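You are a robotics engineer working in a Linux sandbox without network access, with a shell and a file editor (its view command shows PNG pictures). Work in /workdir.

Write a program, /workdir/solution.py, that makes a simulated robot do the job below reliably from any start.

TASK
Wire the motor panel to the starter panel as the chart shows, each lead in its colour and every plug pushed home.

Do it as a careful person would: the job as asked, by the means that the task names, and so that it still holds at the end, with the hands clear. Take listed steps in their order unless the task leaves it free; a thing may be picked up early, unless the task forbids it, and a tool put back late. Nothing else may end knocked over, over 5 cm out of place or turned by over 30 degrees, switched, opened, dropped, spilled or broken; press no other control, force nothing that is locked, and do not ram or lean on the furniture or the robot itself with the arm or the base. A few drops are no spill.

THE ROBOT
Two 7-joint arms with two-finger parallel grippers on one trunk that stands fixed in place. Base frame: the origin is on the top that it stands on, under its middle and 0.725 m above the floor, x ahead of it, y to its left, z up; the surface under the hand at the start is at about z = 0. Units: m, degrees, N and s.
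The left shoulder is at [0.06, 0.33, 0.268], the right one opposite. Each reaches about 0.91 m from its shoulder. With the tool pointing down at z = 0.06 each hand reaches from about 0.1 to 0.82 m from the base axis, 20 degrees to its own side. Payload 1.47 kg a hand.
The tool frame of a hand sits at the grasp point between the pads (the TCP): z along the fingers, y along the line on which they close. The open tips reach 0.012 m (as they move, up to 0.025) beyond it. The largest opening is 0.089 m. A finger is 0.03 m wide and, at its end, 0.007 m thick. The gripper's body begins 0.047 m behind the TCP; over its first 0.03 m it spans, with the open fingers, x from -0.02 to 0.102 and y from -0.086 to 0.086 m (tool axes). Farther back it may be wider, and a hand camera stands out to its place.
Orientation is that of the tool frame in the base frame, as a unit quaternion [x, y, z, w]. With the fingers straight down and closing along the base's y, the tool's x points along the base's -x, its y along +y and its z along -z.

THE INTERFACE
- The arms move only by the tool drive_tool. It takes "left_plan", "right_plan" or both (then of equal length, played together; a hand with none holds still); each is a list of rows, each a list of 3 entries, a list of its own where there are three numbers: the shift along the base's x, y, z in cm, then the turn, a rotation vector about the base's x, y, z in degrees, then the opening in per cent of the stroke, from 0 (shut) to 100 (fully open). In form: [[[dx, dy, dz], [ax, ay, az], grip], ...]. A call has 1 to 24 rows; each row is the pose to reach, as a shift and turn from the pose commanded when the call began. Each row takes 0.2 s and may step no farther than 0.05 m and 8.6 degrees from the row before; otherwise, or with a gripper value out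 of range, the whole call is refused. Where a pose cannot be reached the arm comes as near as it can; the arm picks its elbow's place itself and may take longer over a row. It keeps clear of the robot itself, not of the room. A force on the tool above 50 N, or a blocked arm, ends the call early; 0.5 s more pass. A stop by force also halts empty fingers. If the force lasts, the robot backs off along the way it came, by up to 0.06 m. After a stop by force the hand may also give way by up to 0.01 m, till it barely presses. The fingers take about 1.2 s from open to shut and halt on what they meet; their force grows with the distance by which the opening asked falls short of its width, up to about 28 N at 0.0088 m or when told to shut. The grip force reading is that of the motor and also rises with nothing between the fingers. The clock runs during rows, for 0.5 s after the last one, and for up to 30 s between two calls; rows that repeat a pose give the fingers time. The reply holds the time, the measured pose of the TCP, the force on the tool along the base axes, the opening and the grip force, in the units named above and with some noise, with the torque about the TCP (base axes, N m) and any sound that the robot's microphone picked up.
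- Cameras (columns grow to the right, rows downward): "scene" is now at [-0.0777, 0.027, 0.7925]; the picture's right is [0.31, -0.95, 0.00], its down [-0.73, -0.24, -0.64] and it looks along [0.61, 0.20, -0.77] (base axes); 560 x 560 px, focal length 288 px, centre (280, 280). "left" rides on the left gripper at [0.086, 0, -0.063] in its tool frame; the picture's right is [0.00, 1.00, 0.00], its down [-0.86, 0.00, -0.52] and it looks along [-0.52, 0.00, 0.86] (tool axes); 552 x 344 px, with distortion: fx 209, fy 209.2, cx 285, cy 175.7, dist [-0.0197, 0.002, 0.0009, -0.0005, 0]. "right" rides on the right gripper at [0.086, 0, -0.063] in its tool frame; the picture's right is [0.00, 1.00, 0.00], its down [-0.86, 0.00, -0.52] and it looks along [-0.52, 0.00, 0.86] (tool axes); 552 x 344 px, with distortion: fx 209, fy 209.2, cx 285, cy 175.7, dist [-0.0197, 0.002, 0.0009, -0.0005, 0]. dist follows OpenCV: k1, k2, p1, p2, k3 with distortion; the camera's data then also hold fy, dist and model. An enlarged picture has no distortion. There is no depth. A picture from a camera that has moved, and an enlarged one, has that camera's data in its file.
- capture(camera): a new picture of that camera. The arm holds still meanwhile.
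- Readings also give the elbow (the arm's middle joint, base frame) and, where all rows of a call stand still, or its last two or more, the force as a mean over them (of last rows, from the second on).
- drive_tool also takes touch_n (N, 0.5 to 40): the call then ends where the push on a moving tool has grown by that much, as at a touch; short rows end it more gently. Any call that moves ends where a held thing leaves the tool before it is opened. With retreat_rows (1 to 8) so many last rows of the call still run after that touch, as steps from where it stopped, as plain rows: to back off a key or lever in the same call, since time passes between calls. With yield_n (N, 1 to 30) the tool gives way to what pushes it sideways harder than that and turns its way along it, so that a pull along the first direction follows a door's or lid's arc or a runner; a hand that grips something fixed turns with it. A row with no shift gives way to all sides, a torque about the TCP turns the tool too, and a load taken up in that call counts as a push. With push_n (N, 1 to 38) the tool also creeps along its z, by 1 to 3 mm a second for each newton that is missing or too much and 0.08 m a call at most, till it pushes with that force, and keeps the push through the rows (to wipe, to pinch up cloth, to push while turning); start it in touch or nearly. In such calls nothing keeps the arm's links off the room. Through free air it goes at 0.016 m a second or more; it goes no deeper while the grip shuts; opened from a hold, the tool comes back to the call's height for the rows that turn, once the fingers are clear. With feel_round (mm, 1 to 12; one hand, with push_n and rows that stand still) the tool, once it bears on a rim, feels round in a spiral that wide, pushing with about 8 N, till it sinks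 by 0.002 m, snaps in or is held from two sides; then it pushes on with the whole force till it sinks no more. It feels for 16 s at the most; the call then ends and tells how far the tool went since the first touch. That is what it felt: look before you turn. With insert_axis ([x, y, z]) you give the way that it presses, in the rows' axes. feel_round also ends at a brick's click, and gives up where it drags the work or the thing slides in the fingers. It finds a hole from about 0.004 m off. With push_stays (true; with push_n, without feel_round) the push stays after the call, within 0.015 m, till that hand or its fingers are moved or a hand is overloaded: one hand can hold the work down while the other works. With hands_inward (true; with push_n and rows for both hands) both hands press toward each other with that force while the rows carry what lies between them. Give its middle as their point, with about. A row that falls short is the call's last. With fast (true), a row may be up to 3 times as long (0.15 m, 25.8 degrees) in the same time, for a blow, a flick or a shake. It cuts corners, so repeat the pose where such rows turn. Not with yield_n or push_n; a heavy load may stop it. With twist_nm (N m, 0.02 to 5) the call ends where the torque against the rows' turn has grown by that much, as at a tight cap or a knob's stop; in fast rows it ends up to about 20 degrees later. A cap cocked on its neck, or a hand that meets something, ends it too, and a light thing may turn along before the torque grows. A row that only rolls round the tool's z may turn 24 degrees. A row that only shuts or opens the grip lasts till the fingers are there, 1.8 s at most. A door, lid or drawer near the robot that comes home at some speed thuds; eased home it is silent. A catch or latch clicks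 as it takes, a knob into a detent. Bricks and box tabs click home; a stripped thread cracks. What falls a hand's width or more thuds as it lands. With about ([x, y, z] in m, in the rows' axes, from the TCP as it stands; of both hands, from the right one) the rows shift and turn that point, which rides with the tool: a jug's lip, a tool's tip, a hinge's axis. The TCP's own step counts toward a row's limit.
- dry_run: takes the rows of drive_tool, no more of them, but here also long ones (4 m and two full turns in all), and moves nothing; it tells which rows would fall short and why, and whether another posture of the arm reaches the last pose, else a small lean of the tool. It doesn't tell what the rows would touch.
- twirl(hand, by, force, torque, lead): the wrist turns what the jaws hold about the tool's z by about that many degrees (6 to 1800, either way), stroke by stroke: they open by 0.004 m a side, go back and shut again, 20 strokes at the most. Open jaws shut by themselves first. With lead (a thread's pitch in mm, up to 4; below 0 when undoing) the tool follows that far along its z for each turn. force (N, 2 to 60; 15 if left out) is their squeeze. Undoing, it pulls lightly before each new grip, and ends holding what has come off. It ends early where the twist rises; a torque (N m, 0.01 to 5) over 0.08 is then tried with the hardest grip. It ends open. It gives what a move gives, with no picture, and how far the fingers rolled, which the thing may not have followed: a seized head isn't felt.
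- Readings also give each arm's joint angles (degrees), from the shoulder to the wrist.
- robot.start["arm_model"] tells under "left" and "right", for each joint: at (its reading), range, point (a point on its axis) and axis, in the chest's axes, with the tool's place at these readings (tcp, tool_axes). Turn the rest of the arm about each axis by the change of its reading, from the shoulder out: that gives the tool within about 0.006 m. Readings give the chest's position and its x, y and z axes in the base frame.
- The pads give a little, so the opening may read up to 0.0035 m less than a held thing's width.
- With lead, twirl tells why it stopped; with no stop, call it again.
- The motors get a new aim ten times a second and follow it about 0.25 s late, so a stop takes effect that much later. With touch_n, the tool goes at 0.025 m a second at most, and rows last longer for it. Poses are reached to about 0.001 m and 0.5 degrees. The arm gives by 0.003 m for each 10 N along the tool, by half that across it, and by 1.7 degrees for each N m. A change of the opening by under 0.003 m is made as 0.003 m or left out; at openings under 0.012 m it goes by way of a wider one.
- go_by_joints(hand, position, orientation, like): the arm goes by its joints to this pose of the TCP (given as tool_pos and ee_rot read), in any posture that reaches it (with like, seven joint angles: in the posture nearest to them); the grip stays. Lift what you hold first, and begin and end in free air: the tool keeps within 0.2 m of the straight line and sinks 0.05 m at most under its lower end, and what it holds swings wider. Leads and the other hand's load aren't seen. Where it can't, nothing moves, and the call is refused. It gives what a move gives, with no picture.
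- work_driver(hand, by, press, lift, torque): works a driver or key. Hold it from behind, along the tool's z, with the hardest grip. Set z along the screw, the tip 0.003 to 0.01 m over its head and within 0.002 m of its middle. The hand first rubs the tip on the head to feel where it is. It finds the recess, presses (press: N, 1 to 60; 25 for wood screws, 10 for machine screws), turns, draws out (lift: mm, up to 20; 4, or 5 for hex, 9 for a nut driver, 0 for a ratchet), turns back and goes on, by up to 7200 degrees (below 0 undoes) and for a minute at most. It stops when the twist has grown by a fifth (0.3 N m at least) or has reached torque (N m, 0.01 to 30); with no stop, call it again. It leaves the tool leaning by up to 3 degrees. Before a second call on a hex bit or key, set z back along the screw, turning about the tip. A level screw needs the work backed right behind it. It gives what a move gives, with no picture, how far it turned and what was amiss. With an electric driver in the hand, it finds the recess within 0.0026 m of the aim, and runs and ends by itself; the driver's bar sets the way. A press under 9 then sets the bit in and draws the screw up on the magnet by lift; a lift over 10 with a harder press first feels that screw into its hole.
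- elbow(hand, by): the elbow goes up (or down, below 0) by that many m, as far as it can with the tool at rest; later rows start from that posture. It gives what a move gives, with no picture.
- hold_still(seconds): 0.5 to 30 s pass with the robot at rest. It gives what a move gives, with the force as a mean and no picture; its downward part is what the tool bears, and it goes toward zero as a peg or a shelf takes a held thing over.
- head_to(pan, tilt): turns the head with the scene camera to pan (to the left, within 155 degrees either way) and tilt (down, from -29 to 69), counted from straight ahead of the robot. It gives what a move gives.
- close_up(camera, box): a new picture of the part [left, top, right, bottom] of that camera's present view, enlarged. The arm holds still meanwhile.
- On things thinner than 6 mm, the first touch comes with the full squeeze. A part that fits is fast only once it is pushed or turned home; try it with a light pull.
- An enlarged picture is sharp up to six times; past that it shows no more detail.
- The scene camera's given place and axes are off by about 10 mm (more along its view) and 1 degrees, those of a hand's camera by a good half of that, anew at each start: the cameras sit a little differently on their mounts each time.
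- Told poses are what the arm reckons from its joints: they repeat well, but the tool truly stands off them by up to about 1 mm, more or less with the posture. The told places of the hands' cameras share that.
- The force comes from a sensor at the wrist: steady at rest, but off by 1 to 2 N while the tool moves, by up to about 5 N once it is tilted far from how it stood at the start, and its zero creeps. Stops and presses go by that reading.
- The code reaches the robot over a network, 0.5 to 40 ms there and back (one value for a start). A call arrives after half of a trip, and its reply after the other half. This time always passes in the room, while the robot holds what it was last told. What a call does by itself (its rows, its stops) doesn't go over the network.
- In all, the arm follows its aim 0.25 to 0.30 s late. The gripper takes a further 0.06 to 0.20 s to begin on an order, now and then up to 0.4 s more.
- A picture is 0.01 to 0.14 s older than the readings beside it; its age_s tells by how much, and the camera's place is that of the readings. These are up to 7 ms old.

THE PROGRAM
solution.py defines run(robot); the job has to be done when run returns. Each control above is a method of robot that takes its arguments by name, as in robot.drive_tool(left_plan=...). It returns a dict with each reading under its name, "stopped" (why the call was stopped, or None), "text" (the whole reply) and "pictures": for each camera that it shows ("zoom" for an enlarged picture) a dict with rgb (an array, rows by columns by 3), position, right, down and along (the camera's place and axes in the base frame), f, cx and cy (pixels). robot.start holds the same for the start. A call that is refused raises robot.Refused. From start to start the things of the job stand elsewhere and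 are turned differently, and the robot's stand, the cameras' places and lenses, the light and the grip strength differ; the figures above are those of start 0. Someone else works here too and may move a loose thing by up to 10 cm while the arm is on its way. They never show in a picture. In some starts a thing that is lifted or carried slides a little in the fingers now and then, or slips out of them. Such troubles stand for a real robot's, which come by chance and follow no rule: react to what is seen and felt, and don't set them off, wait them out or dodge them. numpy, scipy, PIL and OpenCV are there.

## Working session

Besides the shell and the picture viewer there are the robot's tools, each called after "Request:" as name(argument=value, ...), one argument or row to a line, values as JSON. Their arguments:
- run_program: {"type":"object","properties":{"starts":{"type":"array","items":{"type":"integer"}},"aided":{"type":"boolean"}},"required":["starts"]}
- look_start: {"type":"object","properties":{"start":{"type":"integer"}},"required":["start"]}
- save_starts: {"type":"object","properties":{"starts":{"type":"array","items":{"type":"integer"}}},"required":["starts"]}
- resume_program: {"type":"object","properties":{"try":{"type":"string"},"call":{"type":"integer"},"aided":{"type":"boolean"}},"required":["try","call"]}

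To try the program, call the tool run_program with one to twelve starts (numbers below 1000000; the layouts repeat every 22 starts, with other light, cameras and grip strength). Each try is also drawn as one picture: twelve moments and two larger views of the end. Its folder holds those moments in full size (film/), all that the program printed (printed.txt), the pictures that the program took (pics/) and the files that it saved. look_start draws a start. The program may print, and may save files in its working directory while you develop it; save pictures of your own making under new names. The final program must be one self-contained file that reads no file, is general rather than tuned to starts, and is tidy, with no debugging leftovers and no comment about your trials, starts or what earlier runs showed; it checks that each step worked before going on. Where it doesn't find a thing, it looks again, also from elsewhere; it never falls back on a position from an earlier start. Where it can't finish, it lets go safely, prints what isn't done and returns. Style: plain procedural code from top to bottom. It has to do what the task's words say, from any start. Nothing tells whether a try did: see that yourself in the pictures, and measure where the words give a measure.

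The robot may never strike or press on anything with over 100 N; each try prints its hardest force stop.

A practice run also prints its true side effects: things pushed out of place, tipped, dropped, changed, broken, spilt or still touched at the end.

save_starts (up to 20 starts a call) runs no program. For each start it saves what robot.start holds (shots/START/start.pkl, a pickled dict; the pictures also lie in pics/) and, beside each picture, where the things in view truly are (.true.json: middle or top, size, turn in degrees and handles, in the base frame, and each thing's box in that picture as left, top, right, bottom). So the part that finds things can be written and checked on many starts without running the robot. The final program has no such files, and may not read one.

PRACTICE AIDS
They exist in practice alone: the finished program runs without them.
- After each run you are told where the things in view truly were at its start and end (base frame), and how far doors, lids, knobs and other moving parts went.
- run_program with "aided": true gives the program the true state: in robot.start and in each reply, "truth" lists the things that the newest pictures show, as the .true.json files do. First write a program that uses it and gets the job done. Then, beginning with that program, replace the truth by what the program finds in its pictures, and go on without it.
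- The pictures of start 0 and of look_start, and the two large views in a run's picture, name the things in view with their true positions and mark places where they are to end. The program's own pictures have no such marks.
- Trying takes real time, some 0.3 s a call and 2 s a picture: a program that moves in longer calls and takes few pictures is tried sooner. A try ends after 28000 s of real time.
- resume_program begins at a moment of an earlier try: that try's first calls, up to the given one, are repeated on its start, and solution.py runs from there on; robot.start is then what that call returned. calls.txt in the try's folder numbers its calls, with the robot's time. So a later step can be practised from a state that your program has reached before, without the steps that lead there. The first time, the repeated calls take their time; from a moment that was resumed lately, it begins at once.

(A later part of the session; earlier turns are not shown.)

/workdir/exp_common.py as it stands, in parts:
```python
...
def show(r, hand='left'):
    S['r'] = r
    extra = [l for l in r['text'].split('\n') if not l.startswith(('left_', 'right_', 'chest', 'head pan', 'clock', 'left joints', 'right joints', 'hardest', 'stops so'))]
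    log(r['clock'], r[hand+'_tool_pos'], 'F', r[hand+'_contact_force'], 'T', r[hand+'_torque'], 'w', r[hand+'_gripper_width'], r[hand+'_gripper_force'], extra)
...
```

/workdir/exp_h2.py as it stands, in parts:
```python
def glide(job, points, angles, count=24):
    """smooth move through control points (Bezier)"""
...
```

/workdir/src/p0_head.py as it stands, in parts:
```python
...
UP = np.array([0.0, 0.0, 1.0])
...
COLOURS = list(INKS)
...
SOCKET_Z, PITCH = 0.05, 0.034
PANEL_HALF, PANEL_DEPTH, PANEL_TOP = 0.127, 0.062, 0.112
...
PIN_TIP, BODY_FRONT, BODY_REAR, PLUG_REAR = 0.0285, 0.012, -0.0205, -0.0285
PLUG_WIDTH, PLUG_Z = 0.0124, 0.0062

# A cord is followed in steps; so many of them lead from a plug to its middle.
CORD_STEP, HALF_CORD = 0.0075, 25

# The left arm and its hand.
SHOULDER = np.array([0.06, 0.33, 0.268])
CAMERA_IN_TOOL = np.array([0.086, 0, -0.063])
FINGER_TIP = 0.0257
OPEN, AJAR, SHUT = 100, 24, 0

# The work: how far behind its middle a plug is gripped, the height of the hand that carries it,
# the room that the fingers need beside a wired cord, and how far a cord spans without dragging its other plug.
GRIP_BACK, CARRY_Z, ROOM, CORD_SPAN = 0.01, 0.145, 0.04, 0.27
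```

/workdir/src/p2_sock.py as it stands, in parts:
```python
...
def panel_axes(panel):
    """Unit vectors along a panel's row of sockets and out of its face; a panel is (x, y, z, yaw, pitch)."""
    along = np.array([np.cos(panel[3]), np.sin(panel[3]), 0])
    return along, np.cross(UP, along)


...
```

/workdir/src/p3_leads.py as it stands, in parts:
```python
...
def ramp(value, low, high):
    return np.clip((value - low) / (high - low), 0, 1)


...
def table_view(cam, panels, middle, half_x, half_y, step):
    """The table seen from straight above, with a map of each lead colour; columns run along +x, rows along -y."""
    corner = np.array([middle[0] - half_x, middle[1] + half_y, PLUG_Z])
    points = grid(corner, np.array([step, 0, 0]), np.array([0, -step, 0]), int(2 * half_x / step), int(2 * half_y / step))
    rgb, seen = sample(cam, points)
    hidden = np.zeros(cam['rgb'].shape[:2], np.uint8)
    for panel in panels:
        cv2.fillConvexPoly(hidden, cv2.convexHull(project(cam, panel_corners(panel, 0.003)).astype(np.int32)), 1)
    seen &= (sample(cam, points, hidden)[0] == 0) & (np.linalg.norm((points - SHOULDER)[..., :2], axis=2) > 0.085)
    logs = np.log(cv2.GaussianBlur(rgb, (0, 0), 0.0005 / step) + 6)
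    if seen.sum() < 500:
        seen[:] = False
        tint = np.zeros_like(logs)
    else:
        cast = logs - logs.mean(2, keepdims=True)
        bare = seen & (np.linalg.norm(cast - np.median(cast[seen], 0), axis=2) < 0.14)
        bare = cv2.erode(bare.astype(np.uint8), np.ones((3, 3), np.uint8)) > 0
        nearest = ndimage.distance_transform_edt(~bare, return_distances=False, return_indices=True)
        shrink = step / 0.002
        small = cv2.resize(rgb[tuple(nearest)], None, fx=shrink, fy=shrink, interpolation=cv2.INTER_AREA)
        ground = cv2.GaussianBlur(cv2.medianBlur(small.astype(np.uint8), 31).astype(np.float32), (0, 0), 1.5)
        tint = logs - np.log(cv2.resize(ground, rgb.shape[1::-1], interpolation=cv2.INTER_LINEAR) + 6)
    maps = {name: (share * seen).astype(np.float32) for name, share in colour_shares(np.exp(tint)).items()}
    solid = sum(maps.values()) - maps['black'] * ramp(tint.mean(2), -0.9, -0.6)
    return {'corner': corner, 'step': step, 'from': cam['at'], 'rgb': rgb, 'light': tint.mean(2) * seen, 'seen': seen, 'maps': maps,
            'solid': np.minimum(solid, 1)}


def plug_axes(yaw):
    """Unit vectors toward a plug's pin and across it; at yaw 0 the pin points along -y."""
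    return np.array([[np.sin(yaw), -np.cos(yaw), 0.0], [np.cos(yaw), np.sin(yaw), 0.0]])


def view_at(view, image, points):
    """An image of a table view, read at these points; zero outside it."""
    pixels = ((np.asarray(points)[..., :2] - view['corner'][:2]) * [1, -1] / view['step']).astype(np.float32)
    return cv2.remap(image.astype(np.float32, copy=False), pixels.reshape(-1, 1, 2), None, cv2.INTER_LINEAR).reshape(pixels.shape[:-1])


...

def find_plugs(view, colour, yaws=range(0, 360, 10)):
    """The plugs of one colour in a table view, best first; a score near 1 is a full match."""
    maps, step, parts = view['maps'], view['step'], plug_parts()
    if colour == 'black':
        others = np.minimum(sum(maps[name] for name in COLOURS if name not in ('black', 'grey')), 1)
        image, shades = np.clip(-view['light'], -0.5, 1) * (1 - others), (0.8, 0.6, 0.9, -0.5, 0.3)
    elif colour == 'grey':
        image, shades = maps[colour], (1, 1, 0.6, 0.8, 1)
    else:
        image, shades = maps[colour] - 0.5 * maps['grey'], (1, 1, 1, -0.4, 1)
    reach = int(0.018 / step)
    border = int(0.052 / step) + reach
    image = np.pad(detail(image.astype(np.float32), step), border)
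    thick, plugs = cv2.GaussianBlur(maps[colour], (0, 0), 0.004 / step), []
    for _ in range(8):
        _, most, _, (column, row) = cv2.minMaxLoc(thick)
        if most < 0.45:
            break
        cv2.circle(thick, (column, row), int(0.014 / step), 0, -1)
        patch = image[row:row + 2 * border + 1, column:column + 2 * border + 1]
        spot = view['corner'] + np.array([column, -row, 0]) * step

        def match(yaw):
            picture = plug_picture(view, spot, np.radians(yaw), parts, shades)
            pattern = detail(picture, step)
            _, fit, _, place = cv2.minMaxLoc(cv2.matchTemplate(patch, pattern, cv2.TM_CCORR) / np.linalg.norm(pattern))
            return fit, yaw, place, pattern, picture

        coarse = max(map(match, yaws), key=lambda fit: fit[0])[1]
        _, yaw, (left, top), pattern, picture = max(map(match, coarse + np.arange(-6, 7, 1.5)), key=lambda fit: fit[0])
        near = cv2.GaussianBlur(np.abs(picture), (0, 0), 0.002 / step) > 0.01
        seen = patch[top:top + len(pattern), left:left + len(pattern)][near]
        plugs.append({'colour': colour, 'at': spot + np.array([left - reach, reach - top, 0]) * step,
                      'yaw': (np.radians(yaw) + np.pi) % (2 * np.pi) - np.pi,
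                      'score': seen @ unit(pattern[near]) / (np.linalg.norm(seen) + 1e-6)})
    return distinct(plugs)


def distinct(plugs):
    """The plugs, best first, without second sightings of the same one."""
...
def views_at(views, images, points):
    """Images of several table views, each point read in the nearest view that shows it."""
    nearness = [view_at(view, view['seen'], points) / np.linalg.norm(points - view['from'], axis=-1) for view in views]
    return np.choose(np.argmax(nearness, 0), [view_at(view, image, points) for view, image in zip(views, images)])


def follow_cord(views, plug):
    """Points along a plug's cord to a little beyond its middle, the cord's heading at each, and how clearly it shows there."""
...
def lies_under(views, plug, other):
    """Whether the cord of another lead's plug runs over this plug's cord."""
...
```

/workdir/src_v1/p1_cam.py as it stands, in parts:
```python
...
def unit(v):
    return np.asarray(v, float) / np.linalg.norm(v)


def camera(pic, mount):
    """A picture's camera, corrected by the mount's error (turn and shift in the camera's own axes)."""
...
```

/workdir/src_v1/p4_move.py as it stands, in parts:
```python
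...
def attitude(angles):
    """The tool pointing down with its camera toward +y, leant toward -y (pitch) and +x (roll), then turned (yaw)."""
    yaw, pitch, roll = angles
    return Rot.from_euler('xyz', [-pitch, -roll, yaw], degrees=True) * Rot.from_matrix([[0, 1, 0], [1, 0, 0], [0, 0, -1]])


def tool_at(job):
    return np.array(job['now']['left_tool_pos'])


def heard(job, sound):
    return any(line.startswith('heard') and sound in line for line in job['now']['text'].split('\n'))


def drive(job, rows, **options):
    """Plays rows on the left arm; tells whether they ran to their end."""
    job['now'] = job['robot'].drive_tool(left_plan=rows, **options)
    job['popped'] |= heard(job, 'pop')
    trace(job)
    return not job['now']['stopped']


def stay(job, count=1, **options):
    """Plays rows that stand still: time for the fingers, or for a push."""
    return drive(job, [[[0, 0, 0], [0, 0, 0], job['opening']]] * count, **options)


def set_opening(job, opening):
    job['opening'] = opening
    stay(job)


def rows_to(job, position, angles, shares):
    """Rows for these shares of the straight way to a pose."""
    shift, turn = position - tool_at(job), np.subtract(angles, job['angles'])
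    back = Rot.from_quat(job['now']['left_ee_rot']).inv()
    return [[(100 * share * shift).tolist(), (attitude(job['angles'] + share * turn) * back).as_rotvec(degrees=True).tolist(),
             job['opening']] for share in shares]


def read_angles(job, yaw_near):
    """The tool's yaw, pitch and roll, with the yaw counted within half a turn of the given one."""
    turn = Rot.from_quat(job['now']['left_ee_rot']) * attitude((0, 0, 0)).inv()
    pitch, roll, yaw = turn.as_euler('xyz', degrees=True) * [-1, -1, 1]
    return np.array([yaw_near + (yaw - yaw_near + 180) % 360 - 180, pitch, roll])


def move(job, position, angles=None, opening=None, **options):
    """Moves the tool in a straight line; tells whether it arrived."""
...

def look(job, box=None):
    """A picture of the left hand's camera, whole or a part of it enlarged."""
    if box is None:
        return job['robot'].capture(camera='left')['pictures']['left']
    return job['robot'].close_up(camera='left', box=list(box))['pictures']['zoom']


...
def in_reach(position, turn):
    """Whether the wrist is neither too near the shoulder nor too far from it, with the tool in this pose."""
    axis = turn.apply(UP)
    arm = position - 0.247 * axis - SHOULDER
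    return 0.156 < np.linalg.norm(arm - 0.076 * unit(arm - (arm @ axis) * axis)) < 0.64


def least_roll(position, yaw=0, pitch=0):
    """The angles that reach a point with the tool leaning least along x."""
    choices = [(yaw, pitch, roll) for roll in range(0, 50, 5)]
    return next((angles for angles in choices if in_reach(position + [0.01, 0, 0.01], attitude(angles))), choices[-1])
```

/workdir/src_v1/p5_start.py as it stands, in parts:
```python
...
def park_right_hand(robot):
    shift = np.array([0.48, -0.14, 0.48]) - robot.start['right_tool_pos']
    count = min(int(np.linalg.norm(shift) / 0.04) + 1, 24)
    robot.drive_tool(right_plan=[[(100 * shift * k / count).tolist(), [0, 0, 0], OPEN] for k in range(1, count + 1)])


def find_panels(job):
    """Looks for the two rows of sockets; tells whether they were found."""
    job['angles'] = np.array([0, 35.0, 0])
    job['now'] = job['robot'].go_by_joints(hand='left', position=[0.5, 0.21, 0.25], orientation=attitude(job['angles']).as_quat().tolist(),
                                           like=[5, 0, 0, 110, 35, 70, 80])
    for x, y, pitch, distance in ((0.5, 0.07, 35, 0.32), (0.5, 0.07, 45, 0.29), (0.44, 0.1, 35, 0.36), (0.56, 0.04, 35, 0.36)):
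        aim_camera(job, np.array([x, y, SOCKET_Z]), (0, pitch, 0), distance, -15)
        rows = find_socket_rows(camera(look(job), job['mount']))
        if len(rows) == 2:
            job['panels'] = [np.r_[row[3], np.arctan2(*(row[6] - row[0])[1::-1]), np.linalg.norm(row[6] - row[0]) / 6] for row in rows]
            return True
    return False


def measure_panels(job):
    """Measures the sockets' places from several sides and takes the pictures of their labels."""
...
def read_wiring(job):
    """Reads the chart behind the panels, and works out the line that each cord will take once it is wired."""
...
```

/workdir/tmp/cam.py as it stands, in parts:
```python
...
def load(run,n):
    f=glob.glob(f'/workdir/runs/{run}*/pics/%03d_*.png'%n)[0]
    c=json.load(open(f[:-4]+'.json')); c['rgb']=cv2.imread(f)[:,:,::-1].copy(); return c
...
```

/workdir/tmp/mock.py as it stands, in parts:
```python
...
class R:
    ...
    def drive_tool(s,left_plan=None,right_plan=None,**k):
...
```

View /workdir/tmp/a.png

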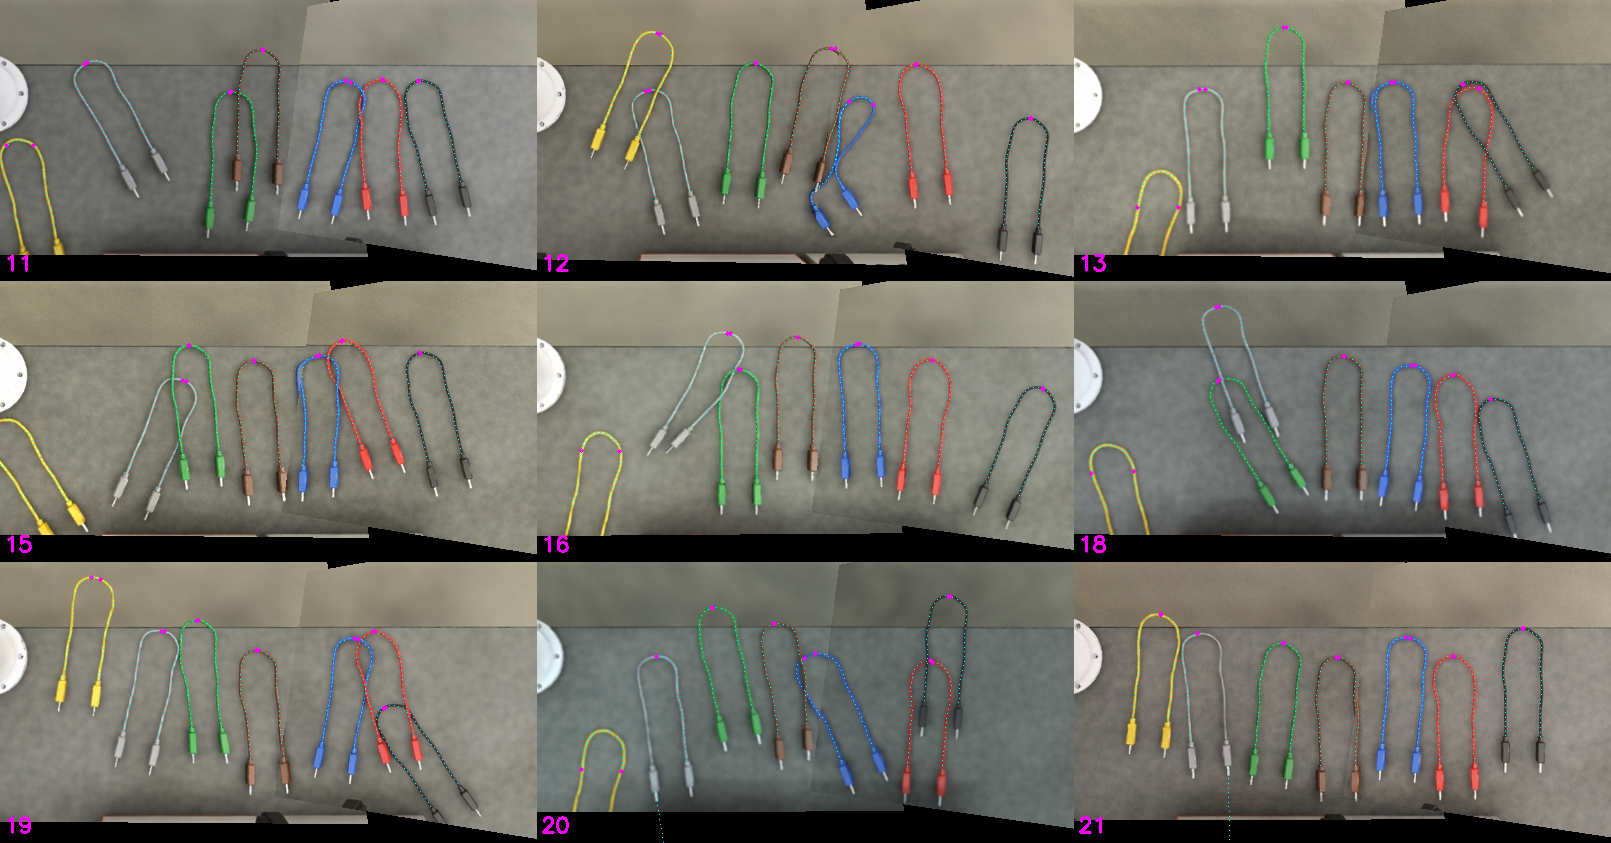

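```bash
cd /workdir; python - <<'E'
s=open('src/p0_head.py').read()
i=s.index('# The left arm and')
s=s[:i]+'''# The left arm and its hand.
SHOULDER = np.array([0.06, 0.33, 0.268])
POSTURE = [5, 0, 0, 110, 35, 70, 80]
CAMERA_IN_TOOL = np.array([0.086, 0, -0.063])
FINGER_TIP = 0.0257
OPEN, AJAR, NARROW, SHUT = 100, 24, 17, 0

# The work: how far behind its middle a plug is gripped, the height of the hand that carries it, the room that the
# fingers need beside a wired cord, and how far out from the panels the strip of table lies that no wired cord covers.
GRIP_BACK, CARRY_Z, ROOM, STRIP = 0.011, 0.145, 0.04, 0.225

# The height of the hand at which a lead hangs free, held by a plug and by the middle of its cord.
HANG_BY_PLUG, HANG_BY_CORD = 0.42, 0.245
'''
open('src/p0_head.py','w').write(s)

s=open('src/p3_leads.py').read()
s=s.replace("corner = np.array([middle[0] - half_x, middle[1] + half_y, PLUG_Z])","corner = np.add(middle, [-half_x, half_y, 0])")
s=s.replace('"""The table seen from straight above,','"""The level plane round a point seen from straight above,')
old=s[s.index("        coarse = max(map(match"):s.index("    return distinct(plugs)")]
new='''        coarse, sightings = max(map(match, yaws), key=lambda fit: fit[0])[1], []
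        for way in (coarse, coarse + 180) if yaws is EVERY_YAW else (coarse,):
            _, yaw, (left, top), pattern, picture = max(map(match, way + np.arange(-6, 7, 1.5)), key=lambda fit: fit[0])
            near = cv2.GaussianBlur(np.abs(picture), (0, 0), 0.002 / step) > 0.01
            seen = patch[top:top + len(pattern), left:left + len(pattern)][near]
            sightings.append({'colour': colour, 'at': spot + np.array([left - reach, reach - top, 0]) * step,
                              'yaw': (np.radians(yaw) + np.pi) % (2 * np.pi) - np.pi,
                              'score': seen @ unit(pattern[near]) / (np.linalg.norm(seen) + 1e-6)})
        plugs.append(max(sightings, key=lambda plug: plug['score'] + 0.2 * has_cord(view, plug)))
'''
s=s.replace(old,new)
s=s.replace("def find_plugs(view, colour, yaws=range(0, 360, 10)):",'''def has_cord(view, plug):
    """How clearly a cord runs on behind a plug."""
    rear = plug['at'] + PLUG_REAR * plug_axes(plug['yaw'])[0]
    rays = [rear - np.outer([0.018, 0.024, 0.03], plug_axes(plug['yaw'] + turn)[0]) for turn in np.linspace(-0.5, 0.5, 17)]
    return view_at(view, view['maps'][plug['colour']], np.array(rays)).mean(1).max()


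def find_plugs(view, colour, yaws=EVERY_YAW):''')
s=s.replace("for _ in range(8):\n        _, most","for _ in range(6):\n        _, most")
open('src/p3_leads.py','w').write(s)
s=open('src/p0_head.py').read()
s=s.replace("PLUG_WIDTH, PLUG_Z = 0.0124, 0.0062\n","PLUG_WIDTH, PLUG_Z = 0.0124, 0.0062\nEVERY_YAW = range(0, 360, 10)\n")
open('src/p0_head.py','w').write(s)

s=open('src/p4_move.py').read()
s=s[:s.index('def least_roll')]+'''def least_lean(position, yaw=0, pitch=0):
    """The angles that reach a point with the tool leaning least toward +x."""
    choices = [(yaw, pitch + lean * np.sin(np.radians(yaw)), lean * np.cos(np.radians(yaw))) for lean in range(0, 60, 5)]
    return next((angles for angles in choices if in_reach(position + [0.01, 0, 0.01], attitude(angles))), choices[-1])
'''
old=s[s.index('def heard'):s.index('def stay')]
s=s.replace(old,'''def drive(job, rows, **options):
    """Plays rows on the left arm and notes what was heard; tells whether they ran to their end."""
    job['now'] = job['robot'].drive_tool(left_plan=rows, **options)
    job['heard'] += ''.join(line for line in job['now']['text'].split('\\n') if line.startswith('heard'))
    trace(job)
    return not job['now']['stopped']


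''')
old=s[s.index('def rows_to'):s.index('def read_angles')]
s=s.replace(old,'''def rows_to(job, points, angles, shares):
    """Rows for these shares of the way to the last point; points before it bend the way toward them."""
    back, rows = Rot.from_quat(job['now']['left_ee_rot']).inv(), []
    for share in shares:
        shifts = np.vstack([tool_at(job), points]) - tool_at(job)
        while len(shifts) > 1:
            shifts = shifts[:-1] + share * np.diff(shifts, axis=0)
        turn = attitude(job['angles'] + share * np.subtract(angles, job['angles'])) * back
        rows.append([(100 * shifts[0]).tolist(), turn.as_rotvec(degrees=True).tolist(), job['opening']])
    return rows


''')
s=s.replace('''def look(job, box=None):''','''def glide(job, points, angles):
    """Moves the tool along a curve so gently that a hanging lead does not swing; tells whether it arrived."""
    job['angles'] = read_angles(job, job['angles'][0])
    rows = rows_to(job, points, angles, (1 - np.cos(np.linspace(0, np.pi, 25)[1:])) / 2)
    steps = np.linalg.norm(np.diff([row[:2] for row in rows], axis=0), axis=2).max(0)
    if steps[0] > 4.9 or steps[1] > 8.4:
        return move(job, points[-1], angles)
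    arrived = drive(job, rows)
    job['angles'] = read_angles(job, (angles[0] + job['angles'][0]) / 2)
    return arrived and np.linalg.norm(tool_at(job) - points[-1]) < 0.02


def go_by_joints(job, position, angles):
    """Takes the empty hand to a pose with the arm in its usual posture."""
    try:
        job['now'] = job['robot'].go_by_joints(hand='left', position=list(position), orientation=attitude(angles).as_quat().tolist(),
                                               like=POSTURE)
        job['angles'] = np.array(angles, float)
    except job['robot'].Refused as refusal:
        log('! refused', refusal)


def look(job, box=None):''')
open('src/p4_move.py','w').write(s)

s=open('src/p5_start.py').read()
old=s[s.index("    job['angles'] = np.array([0, 35.0, 0])"):s.index("    for x, y, pitch, distance in")]
s=s.replace(old,"    go_by_joints(job, [0.5, 0.21, 0.25], (0, 35, 0))\n")
open('src/p5_start.py','w').write(s)
E
cat > src/p6_plan.py <<'E'


# ---------------------------------------------------------------- what lies where

def empty_sockets(job, colour):
    return [n for n in job['wiring'][colour] if n not in job['seated']]


def open_leads(job):
    return [colour for colour in COLOURS if empty_sockets(job, colour)]


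def look_down(job, place, pitch, box):
    """The hand's camera, taken to this place and looking down."""
    angles = least_lean(place - attitude((0, pitch, 10)).apply(CAMERA_IN_TOOL), 0, pitch)
    position = place - attitude(angles).apply(CAMERA_IN_TOOL)
    if not move(job, position, angles, OPEN):
        log('! posture')
        move(job, np.r_[tool_at(job)[:2], max(tool_at(job)[2], 0.3)])
        go_by_joints(job, position, angles)
    return camera(look(job, box), job['mount'])


def view_table(job, x, out, z):
    """A view of the table from above x, so far out from the panels and so high."""
    y = job['sockets'][:, 1].mean() + out
    cam = look_down(job, np.array([x, y, z]), -16, (105, 0, 465, 224))
    middle = [x + z * cam['axes'][2, 0] / 2, y - 0.01, PLUG_Z]
    return table_view(cam, job['panels'], middle, 0.6 * z, 0.53 * z, 0.0026 * z)


def in_socket(job, view, plug):
    """Whether a plug in a table view is one that sits in a socket, and is only seen against the table."""
    eye = view['from']
    behind = [eye + (job['sockets'][n] + [0, 0.02, 0] - eye) * eye[2] / (eye[2] - SOCKET_Z) for n in job['wiring'][plug['colour']]]
    return any(np.linalg.norm(plug['at'] - spot) < 0.028 for spot in behind)


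def survey(job, colours, places, at_least):
    """Looks at the table from these places till the loose plugs of these leads are found; returns the views and the plugs."""
    views, found = [], {colour: [] for colour in colours}
    for place in places:
        views.append(view_table(job, *place))
        for colour in colours:
            seen = [plug for plug in find_plugs(views[-1], colour) if plug['score'] > 0.5 and not in_socket(job, views[-1], plug)]
            found[colour] = distinct(found[colour] + seen)[:len(empty_sockets(job, colour))]
        if len(views) >= at_least and all(plugs and plugs[0]['score'] > 0.7 for plugs in found.values()):
            break
    plugs = [dict(plug, **follow_cord(views, plug)) for plugs in found.values() for plug in plugs]
    return views, [plug for plug in plugs if plug['shows'][:HALF_CORD].mean() > 0.35 or plug['score'] > 0.8]


def plugs_proud(job):
    """Looks at the sockets from straight above: how far the right plug stands short of home in each, None if it does not show."""
    proud = {}
    for first, panel in zip((0, 7), job['panels']):
        out = panel_axes(panel)[1]
        cam = look_down(job, panel[:3] + 0.004 * out + 0.25 * UP, -10, (160, 10, 410, 166))
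        view = table_view(cam, job['panels'], panel[:3] + 0.02 * out, 0.135, 0.05, 0.0006)
        for colour, pair in job['wiring'].items():
            socket = pair[first // 7]
            offsets = [np.array(panel_axes(panel)) @ (plug['at'] - job['sockets'][socket] - (BODY_FRONT + 0.002) * out)
                       for plug in find_plugs(view, colour, [np.degrees(panel[3])]) if plug['score'] > 0.4]
            proud[socket] = next((offset[1] for offset in offsets if abs(offset[0]) < 0.005 and -0.006 < offset[1] < 0.016), None)
    log('! proud', [None if proud[n] is None else round(1000 * proud[n], 1) for n in range(14)])
    return proud


# ---------------------------------------------------------------- what to do next

def grip_point(plug):
    return plug['at'] - GRIP_BACK * plug_axes(plug['yaw'])[0]


def outline(plugs):
    """Points along these plugs and their halves of the cords."""
    lines = [[plug['at'] + np.outer(np.linspace(PLUG_REAR, PIN_TIP, 9), plug_axes(plug['yaw'])[0]), plug['cord'][:HALF_CORD + 1]]
             for plug in plugs]
    return np.vstack([[[9, 9, 0]], *(part for line in lines for part in line)])


def in_footprint(points, middle, yaw, length, width):
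    """Whether any of these points lies in a box round a point of the table."""
    return bool((np.abs((points - middle) @ plug_axes(yaw).T) < [length / 2, width / 2]).all(1).any())


def room(job, point):
    """How far a point lies outside the arcs of the wired leads."""
    arcs = [arc for colour, arc in job['arcs'].items() if not empty_sockets(job, colour)]
    return min((-cv2.pointPolygonTest(arc, (1000 * point[:2]).tolist(), True) / 1000 for arc in arcs), default=1)


def clutter(views, plug):
    """How much lies where the fingers come down beside a plug."""
    sides = np.outer([-1, 1], np.linspace(0.0105, 0.02, 6)).ravel()
    points = grip_point(plug) + np.array(list(product(np.linspace(-0.016, 0.016, 17), sides))) @ plug_axes(plug['yaw'])
    return views_at(views, [view['solid'] for view in views], points).mean()


def hits_panel(panel, points):
    along, out = ((points - panel[:3]) @ np.transpose(panel_axes(panel))).T
    return np.any((np.abs(along) < PANEL_HALF + 0.004) & (out < 0.004) & (out > -PANEL_DEPTH - 0.004) & (points[:, 2] < PANEL_TOP + 0.004))


def grip_pose(job, point, yaw, pitches=(0,)):
    """The hand's place and angles with its fingertips on a point of the table; None if the arm or the panels do not allow it."""
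    hand = [*product(np.linspace(-0.03, 0.04, 5), np.linspace(-0.066, 0.066, 7), (-0.047, -0.085)),
            *product((0.07, 0.102), (-0.025, 0.025), (-0.047,)), *product((-0.02, 0.02), (-0.03, 0.03), (0,))]
    for pitch in pitches:
        angles = ((np.degrees(yaw) + 265) % 360 - 265, pitch, 0)
        turn = attitude(angles)
        position = point * [1, 1, 0] - turn.apply([-0.011 * np.sign(pitch), 0, FINGER_TIP])
        body = position + turn.apply(hand)
        if (all(in_reach(position - back * turn.apply(UP), turn) for back in (0, 0.12)) and body[:, 2].min() > 0.006
                and not any(hits_panel(panel, body) for panel in job['panels'])):
            return position, angles
    return None


def common_trouble(job, point):
    """What counts against a grip at a point: wired cords close by, and grips that failed there."""
    return 12 * ramp(ROOM - room(job, point), 0, 0.02) + 3 * sum(np.linalg.norm(point - miss) < 0.012 for miss in job['misses'])


def plug_trouble(job, views, plugs, plug):
    """How hard a plug is to take: 0 if it lies free."""
    point = grip_point(plug)
    if grip_pose(job, point, plug['yaw']) is None:
        return 50
    crowded = any(in_footprint(outline([other])[1:8], point, plug['yaw'], 0.04, 0.049) for other in plugs if other is not plug)
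    return common_trouble(job, point) + 10 * clutter(views, plug) + 10 * crowded + 15 * max(0.72 - plug['score'], 0)


def pinches(job, plugs, plug):
    """Places near the middle of a plug's cord where it could be pinched, each with how hard that is."""
    others = outline([other for other in plugs if other['colour'] != plug['colour']])
    for n in range(HALF_CORD - 6, HALF_CORD + 1):
        point, heading = plug['cord'][n], plug['headings'][n:n + 2].mean()
        yaw = heading + np.pi * (plug['headings'][HALF_CORD] < plug['headings'][0]) + np.pi / 2
        pose = grip_pose(job, point, yaw, sorted(range(-50, 51, 5), key=abs))
        if pose and plug['shows'][n - 1:n + 2].mean() > 0.4:
            crowded = 8 * in_footprint(others, point, yaw, 0.036, 0.022) + 2 * in_footprint(others, point, yaw, 0.04, 0.038)
            yield (common_trouble(job, point) + crowded + 0.25 * (HALF_CORD - n) + abs(pose[1][1]) / 20,
                   {'point': point, 'pose': pose, 'outward': unit(point - plug['at'])})


def landing_place(job, plugs, colour, spans, best):
    """The cost and the place in the free strip for a lead's hanging end, one of these spans short of its starter socket."""
    others, choices = outline([other for other in plugs if other['colour'] != colour]), []
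    for span in spans:
        spot = job['sockets'][job['wiring'][colour][1]] * [1, 1, 0] + [-span, STRIP, PLUG_Z]
        if job['sockets'][0, 0] + 0.06 < spot[0] < job['sockets'][13, 0] - 0.17:
            crowded = ramp(0.065 - np.linalg.norm(others - spot - [GRIP_BACK, 0, 0], axis=1).min(), 0, 0.05)
            tried = sum(np.linalg.norm(spot - miss) < 0.015 for miss in job['misses'])
            choices.append((4 * crowded + 10 * abs(span - best) + tried, spot))
    return min(choices, key=lambda choice: choice[0])


def ways_forward(job, views, plugs, colour):
    """The steps that would advance a lead, each with its cost."""
    own, empty = [plug for plug in plugs if plug['colour'] == colour], empty_sockets(job, colour)
    starter = job['wiring'][colour][1]
    cost, landing = landing_place(job, plugs, colour, np.arange(0.13, 0.245, 0.01), 0.21)
    if len(empty) == 1:
        seated, = set(job['wiring'][colour]) - set(empty)
        again = (6 + 2 * job['unplugged'].count(colour), {'unplug': seated, 'socket': starter, 'landing': landing})
        return [(plug_trouble(job, views, plugs, plug), {'plug': plug, 'socket': empty[0]}) for plug in own] + [again]
    under = any(lies_under(views, plug, other) for plug in own for other in plugs if other['colour'] != colour)
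    spot_cost, spot = landing_place(job, plugs, colour, np.arange(-0.05, 0.45, 0.01), 0.21)
    ways = []
    for plug in own:
        base = 3.5 * under + 3 * abs(plug['at'][0] - job['sockets'][4, 0])
        twisted = plug['headings'][HALF_CORD] < plug['headings'][0]
        ways.append((base + plug_trouble(job, views, plugs, plug) + cost + 0.8 * twisted,
                     {'plug': plug, 'socket': starter, 'landing': landing}))
        buried = min(room(job, each['at']) for each in own) < 0.02
        ways += [(base + 3 + max(cost, spot_cost) + trouble, dict(pinch, colour=colour, landing=spot, buried=buried))
                 for trouble, pinch in pinches(job, plugs, plug)]
    return ways


def next_step(job):
    """Looks at the table and chooses what to do, finishing a begun lead first; None if nothing can be done."""
    near, far = job['sockets'][[0, 13], 0]
    begun = [colour for colour in open_leads(job) if len(empty_sockets(job, colour)) == 1 and job['unplugged'].count(colour) < 4][:1]
    wide = sorted([(near + 0.01, 0.166, 0.47), (far - 0.07, 0.166, 0.47)], key=lambda place: abs(place[0] - tool_at(job)[0]))
    close = [((near + far) / 2, 0.17, 0.33), (far + 0.01, 0.13, 0.32), (near - 0.06, 0.08, 0.33)]
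    searches = [(open_leads(job), wide + close, 2, 10), (open_leads(job), close + wide, 5, 20)]
    if begun:
        searches.insert(0, (begun, [(job['sockets'][job['wiring'][begun[0]][1], 0] - 0.18, 0.17, 0.36)], 1, 1.5))
    for colours, places, at_least, limit in searches:
        views, plugs = survey(job, colours, places, at_least)
        ways = [way for colour in begun or colours for way in ways_forward(job, views, plugs, colour)]
        log('survey', len(views), *('\n      %s %s yaw %.0f s%.2f/%.2f t%.1f' % (p['colour'], p['at'][:2].round(3), np.degrees(p['yaw']), p['score'], p['shows'][:HALF_CORD].mean(), plug_trouble(job, views, plugs, p)) for p in plugs))
        log('   plan', [(round(c, 1), s.get('colour', s.get('plug', {'colour': 'un'})['colour'].upper())) for c, s in sorted(ways, key=lambda w: w[0])][:14])
        cost, step = min(ways, key=lambda way: way[0], default=(np.inf, None))
        if cost < limit:
            return step
    return None
E
cat > src/p7_work.py <<'E'


# ---------------------------------------------------------------- handling leads

def holds_plug(job):
    return 0.0105 < job['now']['left_gripper_width'] < 0.0138


def holds_anything(job):
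    return job['opening'] == SHUT and job['now']['left_gripper_width'] > 0.0012


def let_go(job):
    """Opens the fingers a little and draws the hand up."""
    set_opening(job, AJAR)
    move(job, tool_at(job) - 0.025 * attitude(job['angles']).apply(UP), touch_n=8)
    move(job, np.r_[tool_at(job)[:2], max(CARRY_Z, tool_at(job)[2])])


def come_down(job, position, angles):
    """Brings the hand down along its fingers to a pose, or till it touches; tells whether it got near."""
    axis = attitude(angles).apply(UP)
    guarded = 0.07 if room(job, position) < ROOM else 0.024
    if move(job, position - 0.085 * axis, angles) and move(job, position - guarded * axis):
        move(job, position, touch_n=4)
    return np.linalg.norm(tool_at(job) - position) < 0.008


def take_plug(job, plug):
    """Looks closely at a plug and grips it; tells whether it is held. Notes how deep in the fingers it sits."""
    position, angles = grip_pose(job, grip_point(plug), plug['yaw'])
    if not move(job, position + attitude(angles).apply([-0.02, 0, FINGER_TIP - CARRY_Z]), angles, AJAR):
        return False
    view = table_view(camera(look(job, (170, 48, 400, 192)), job['mount']), job['panels'], plug['at'], 0.065, 0.065, 0.0006)
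    near = [seen for seen in find_plugs(view, plug['colour'], np.degrees(plug['yaw']) + np.arange(-20, 21, 10))
            if np.linalg.norm(seen['at'] - plug['at']) < 0.015]
    log('   near', [(p['at'][:2].round(4), round(np.degrees(p['yaw'])), round(p['score'], 2), round(clutter([view], p), 2)) for p in near])
    if not near or near[0]['score'] < 0.62:
        return False
    angles = np.add(angles, [np.degrees(np.arcsin(np.sin(near[0]['yaw'] - plug['yaw']))), 0, 0])
    for height in (0.005, 0.007) if clutter([view], near[0]) > 0.03 else (0.0018, 0.006):
        position = np.r_[grip_point(near[0])[:2], FINGER_TIP + height]
        if not (come_down(job, position, angles) if job['opening'] == AJAR else move(job, position, opening=AJAR)):
            break
        set_opening(job, SHUT)
        if holds_plug(job):
            job['depth'] = tool_at(job)[2] - PLUG_Z
            return True
        job['opening'] = NARROW + 8
        stay(job)
    let_go(job)
    return False


def take_cord(job, pinch):
    """Pinches a cord that lies on the table or hangs just over its edge; tells whether it is held."""
    position, angles = pinch['pose']
    axis = attitude(angles).apply(UP)
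    if move(job, position - 0.14 * axis, angles, NARROW) and come_down(job, position - 0.001 * UP, angles):
        if not job['now']['stopped']:
            move(job, position - 0.012 * UP, touch_n=3)
        set_opening(job, SHUT)
        if holds_anything(job) and job['now']['left_gripper_width'] < 0.006:
            return True
    let_go(job)
    return False


def socket_pose(job, socket, out):
    """The hand's place and angles that hold a plug in line with a socket, its grip point so far out from the panel."""
    panel = job['panels'][socket // 7]
    return job['sockets'][socket] + out * panel_axes(panel)[1] + job['depth'] * UP, (np.degrees(panel[3]), 0, 0)


def grip_at_socket(job, socket, out):
    """Comes down from above and shuts the fingers so far in front of a socket; tells whether something is between them."""
    job['depth'] = FINGER_TIP + 0.0018 - PLUG_Z
    position, angles = socket_pose(job, socket, out)
    if move(job, np.r_[position[:2], CARRY_Z], angles, AJAR) and come_down(job, position, angles):
        set_opening(job, SHUT)
    return holds_anything(job)


def lift_lead(job, hang, yaw, over):
    """Lifts the held lead till it hangs free, and carries it over a point of the table; tells whether it got there."""
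    x, y, _ = tool_at(job)
    taut = np.array([x, y, hang - 0.12])
    clear = np.array([min(x, job['sockets'][13, 0]), min(y, over[1]), hang + 0.075])
    there = np.r_[over[:2], clear[2]]
    return (move(job, np.r_[x, y, max(0.11, tool_at(job)[2])]) and move(job, taut, least_lean(taut, yaw))
            and glide(job, [taut + 0.1 * UP, clear], least_lean(clear, yaw)) and holds_anything(job)
            and glide(job, [there], least_lean(there, yaw)) and holds_anything(job))


def put_down(job, place, yaw):
    """Sets what is held down on the table at this place and lets go."""
    if holds_anything(job):
        low = np.r_[place[:2], FINGER_TIP + 0.007]
        move(job, np.r_[tool_at(job)[:2], max(CARRY_Z, tool_at(job)[2])])
        move(job, np.r_[place[:2], CARRY_Z], least_lean(np.r_[place[:2], CARRY_Z], yaw))
        come_down(job, low, job['angles'])
    let_go(job)


def fetch(job, step):
    """Draws a lead out by the middle of its cord and lays it in the free strip, where its plugs can be taken."""
    job['misses'].append(step['point'])
    if not take_cord(job, step):
        return
    landing, edge = step['landing'], step['landing'][1] + 0.12
    move(job, np.r_[tool_at(job)[:2], max(tool_at(job)[2], FINGER_TIP) + 0.012])
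    if step['buried']:
        move(job, tool_at(job) + step['outward'] * np.clip((edge - tool_at(job)[1]) / max(step['outward'][1], 0.1), 0, 0.11))
    end = np.r_[landing[:2], 0] + [0.215, 0.01, 0]
    if lift_lead(job, HANG_BY_CORD, -180, end - [0.215, 0, 0]):
        glide(job, [end + [-0.215, 0, 0.21], end + [-0.07, 0, 0.2], end + [0, 0, 0.12], end + 0.05 * UP], least_lean(end + 0.1 * UP, -180))
        move(job, end + 0.036 * UP, touch_n=4)
        let_go(job)
    else:
        put_down(job, end, job['angles'][0])


# ---------------------------------------------------------------- plugging in

def push(job, socket, force):
    """Pushes along a socket's axis; tells whether the plug has snapped home."""
    if 'snap' not in job['heard']:
        stay(job, 12, push_n=force, insert_axis=(-panel_axes(job['panels'][socket // 7])[1]).tolist())
    return 'snap' in job['heard']


def ease_off(job, socket):
    """Takes back what is left of a push."""
    if job['now']['left_contact_force'][1] > 4:
        move(job, tool_at(job) + 0.005 * panel_axes(job['panels'][socket // 7])[1], touch_n=3)


def find_hole(job, socket):
    """Feels for a socket's hole with the held plug's pin, and sets the hand straight again; tells whether the pin is in."""
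    out = panel_axes(job['panels'][socket // 7])[1]
    before, angles = socket_pose(job, socket, GRIP_BACK + PIN_TIP + 0.006)
    for width in (4, 9):
        if not (move(job, before, angles, touch_n=8) and holds_plug(job)):
            break
        look(job, (205, 215, 365, 315))
        stay(job, 3, push_n=12, insert_axis=(-out).tolist(), feel_round=width)
        if 'snap' in job['heard']:
            return True
        if (before - tool_at(job)) @ out > 0.0095:
            pin = np.array([-GRIP_BACK - BODY_FRONT - 0.008, 0, job['depth']])
            move(job, tool_at(job) + Rot.from_quat(job['now']['left_ee_rot']).apply(pin) - attitude(angles).apply(pin), angles)
            return True
        look(job, (205, 215, 365, 315))
        move(job, tool_at(job) + 0.02 * out, angles)
    return False


def insert(job, socket):
    """Puts the held plug into a socket and lets go; tells whether its pin went in."""
    job['heard'] = ''
    above, angles = socket_pose(job, socket, GRIP_BACK + PIN_TIP + 0.012)
    if not (move(job, above + 0.02 * UP, angles) and holds_plug(job) and find_hole(job, socket)):
        return False
    if not push(job, socket, 24):
        look(job, (205, 215, 365, 315))
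        ease_off(job, socket)
        set_opening(job, AJAR)
        job['depth'] = FINGER_TIP + 0.0018 - PLUG_Z
        move(job, *socket_pose(job, socket, BEHIND_PLUG), touch_n=8)
        set_opening(job, SHUT)
        look(job, (205, 215, 365, 315))
        if not (holds_anything(job) and (push(job, socket, 24) or push(job, socket, 30))):
            job['unsure'] = True
        log('! second push', job['heard'])
    ease_off(job, socket)
    let_go(job)
    return True


def wire(job, step):
    """Takes a plug, from the table or out of a socket, and plugs it in; a first plug's lead is laid out on the way."""
    socket = step['socket']
    if 'unplug' in step:
        job['unplugged'] += [colour for colour, pair in job['wiring'].items() if socket in pair]
        if not (grip_at_socket(job, step['unplug'], GRIP_BACK + BODY_FRONT + 0.002) and holds_plug(job)):
            job['unsure'] = True
            let_go(job)
            return
        move(job, tool_at(job) + [0, 0.03, 0])
        move(job, tool_at(job) + [0, 0.05, 0.08])
        job['seated'].discard(step['unplug'])
        job['heard'] = ''
    elif not take_plug(job, step['plug']):
        job['misses'].append(grip_point(step['plug']))
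        return
    front, angles = socket_pose(job, socket, GRIP_BACK + PIN_TIP + 0.022)
    front[2] = CARRY_Z
    if 'landing' in step:
        job['misses'].append(step['landing'])
        over = step['landing'] * [1, 1, 0] + [0.05, 0.025, 0]
        bend = over + [0.17, 0, 0.26]
        fallback = (over + [0.18, 0, 0], 60)
        arrived = (lift_lead(job, HANG_BY_PLUG, 80, over) and glide(job, [over + 0.38 * UP, bend], least_lean(bend, 80))
                   and move(job, front, angles))
    else:
        fallback = (grip_point(step['plug']), job['angles'][0])
        arrived = move(job, np.r_[tool_at(job)[:2], CARRY_Z]) and move(job, front, angles)
    job['unsure'] |= 'pop' in job['heard']
    if arrived and holds_plug(job) and insert(job, socket):
        job['seated'].add(socket)
    else:
        log('! not inserted')
        job['unsure'] = True
        put_down(job, *fallback)


def check_sockets(job, confirmed):
    """Looks at all sockets. A plug that is doubtful is felt for and pushed again; tells whether all 14 are home."""
    job['heard'], job['unsure'], changed = '', False, False
    for socket, proud in plugs_proud(job).items():
        if proud is not None and proud < 0.0028:
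            job['seated'].add(socket)
        elif (socket in job['seated'] or proud is not None) and confirmed.count(socket) < (1 if proud is None else 3):
            log('! press', socket)
            changed, job['heard'] = True, ''
            if grip_at_socket(job, socket, BEHIND_PLUG):
                push(job, socket, 24 + 3 * confirmed.count(socket))
                ease_off(job, socket)
                confirmed.append(socket)
                job['seated'].add(socket)
            else:
                job['seated'].discard(socket)
            let_go(job)
    job['unsure'] = changed


def run(robot):
    job = {'robot': robot, 'now': robot.start, 'opening': OPEN, 'angles': np.zeros(3), 'mount': np.zeros(6), 'seated': set(),
           'misses': [], 'unplugged': [], 'heard': '', 'unsure': False}
    if not restore(job):
        park_right_hand(robot)
        if not (find_panels(job) and measure_panels(job) and read_wiring(job)):
            print('Nothing is wired: the panels or the chart could not be made out.')
            return
    confirmed = []
    for _ in range(STEPS):
        keep(job)
        if job['unsure'] or 'pop' in job['heard'] or not open_leads(job):
            check_sockets(job, confirmed)
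            if not (job['unsure'] or open_leads(job)):
                break
        if open_leads(job):
            step = next_step(job)
            if step is None:
                break
            log('STEP', {k: (v['colour'], v['at'][:2].round(3), round(np.degrees(v['yaw']))) if k == 'plug' else v[1][:2] if k == 'pose' else v[:2].round(3) if isinstance(v, np.ndarray) else v for k, v in step.items() if k != 'outward'})
            (wire if 'socket' in step else fetch)(job, step)
    keep(job)
    print('seated', len(job['seated']), job['now']['clock'])
E
python - <<'E'
s=open('/workdir/src/p0_head.py').read()
s+='''
# How far out from a panel the fingers shut to push on a plug's rear.
BEHIND_PLUG = 0.053
'''
open('/workdir/src/p0_head.py','w').write(s)
E
cat > dev_trace.py <<'E'


import os, pickle
STEPS = int(open('/workdir/steps.txt').read())


def log(*a):
    open('log.txt', 'a').write(' '.join(str(x) for x in a) + '\n')


def trace(job):
    r = job['now']
    extra = [l[:130] for l in r['text'].split('\n') if not l.startswith(('left_', 'right_', 'chest', 'head pan', 'clock', 'left joints', 'right joints', 'hardest', 'stops so'))]
    log('      ', r['clock'], r['left_tool_pos'], np.round(read_angles(job, job['angles'][0])), 'F', r['left_contact_force'], 'w', r['left_gripper_width'], extra or '', 'J', [round(a) for a in r.get('left_joint angles', [])])


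def keep(job):
    pickle.dump({k: v for k, v in job.items() if k not in ('robot', 'now')}, open('job_%07.1f.pkl' % job['now']['clock'], 'wb'))


def restore(job):
    if job['now']['clock'] < 5:
        return False
    import glob
    run = open('/workdir/resume.txt').read().strip()
    f = min(glob.glob(f'/workdir/runs/{run}/job_*.pkl'), key=lambda f: abs(float(f[-11:-4]) - job['now']['clock']))
    job.update(pickle.load(open(f, 'rb')))
    log('restored', f)
    return True


np.set_printoptions(precision=4, suppress=True, linewidth=170, legacy='1.25')
E
echo 14 > steps.txt; ./build.sh; cat tmp/mock.py
```

```text
1118 solution.py
import lib, json, random, sys, os
from lib import *
g={}; exec(open('/workdir/solution.py').read(),g)
s=0; P=pics_of(f'011_start{s}'); m,p=cal_of(f'011_start{s}')
W={'brown': (6, 13), 'black': (5, 12), 'grey': (4, 11), 'red': (2, 10), 'yellow': (1, 9), 'blue': (3, 8), 'green': (0, 7)}
class R:
    class Refused(Exception): pass
    def __init__(s):
        s.p=np.array([.5,.2,.25]); s.r=attitude((0,0,0)); s.w=.08; s.t=0; s.start=s.rep(); s.start['right_tool_pos']=[.4,0,.3]
    def rep(s,text='',stop=None):
        return {'left_tool_pos':s.p.tolist(),'left_ee_rot':s.r.as_quat().tolist(),'left_gripper_width':s.w,'left_contact_force':[0,random.choice([0,5]),0],'clock':s.t,'text':text,'stopped':stop,'left_joint angles':[0]*7}
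    def drive_tool(s,left_plan=None,right_plan=None,**k):
        json.dumps([left_plan,right_plan,k])
        if left_plan is None: return s.rep()
        assert 1<=len(left_plan)<=24
        a,b=np.zeros(3),Rot.identity()
        for row in left_plan:
            r=Rot.from_rotvec(row[1],degrees=True)
            assert np.linalg.norm(row[0]-a)<=5 and np.degrees((r*b.inv()).magnitude())<=8.6
            a,b=np.array(row[0]),r
        s.p=s.p+a/100; s.r=b*s.r; s.t+=.2*len(left_plan)+.5
        s.w=row[2]*.00089 if row[2] else (s.w if s.w<.014 and random.random()>.01 else random.choice([.0124]*8+[0,.0135]))
        if 'push_n' in k:
            s.p=s.p+[0,-random.choice([.005,.012,.012]),0]; s.r=Rot.from_rotvec([.04,0,0])*s.r
            return s.rep(random.choice(['heard: snap','']))
        return s.rep(random.choice(['']*200+['heard: pop']),stop='x' if random.random()<.02 else None)
    def go_by_joints(s,**k): json.dumps(k); return s.rep()
    def dry_run(s,**k): json.dumps(k); return {'text':'every row is in reach' if random.random()<.9 else 'no'}
    def capture(s,**k): return {'pictures':{'left':P[0]}}
    def close_up(s,**k): json.dumps(k); return {'pictures':{'zoom':P[12]}}
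    def hold_still(s,**k): return s.rep()
V=[g['table_view'](camera(P[k],m),p,[x,.155],.26,.215,.002) for k,x in ((12,.3),(13,.68))]
F={(id(v),c):g['find_plugs'](v,c) for v in V for c in COLOURS}
g['look_down']=lambda job,x,y,z: V[int(x>.5)]
g['table_view']=lambda cam,pan,mid,*a: V[int(mid[0]>.5)]
g['find_plugs']=lambda v,c,*a: [dict(x) for x in F[id(v),c]]
g['passes_under']=lambda *a: random.random()<.02
def prep(job):
    job.update(mount=m,panels=p,wiring=W,angles=np.zeros(3)); job['sockets']=np.vstack([panel_sockets(x) for x in p]); job['arcs']={c:cord_arc(*job['sockets'][list(q)]) for c,q in W.items()}
    return True
g['find_panels']=g['measure_panels']=g['read_wiring']=prep
ons=g['next_step']
def ns(job,views,plugs):
    if random.random()<.15: return ons(job,views,plugs)
    c=random.choice([c for c in COLOURS if g['empty_sockets'](job,c)])
    w=[x for k,x in g['ways_to_wire'](job,views,plugs,c) if k<50]
    return random.choice(w) if w else None
g['next_step']=ns
for seed in range(int(sys.argv[1])):
    random.seed(seed); g['run'](R())
```

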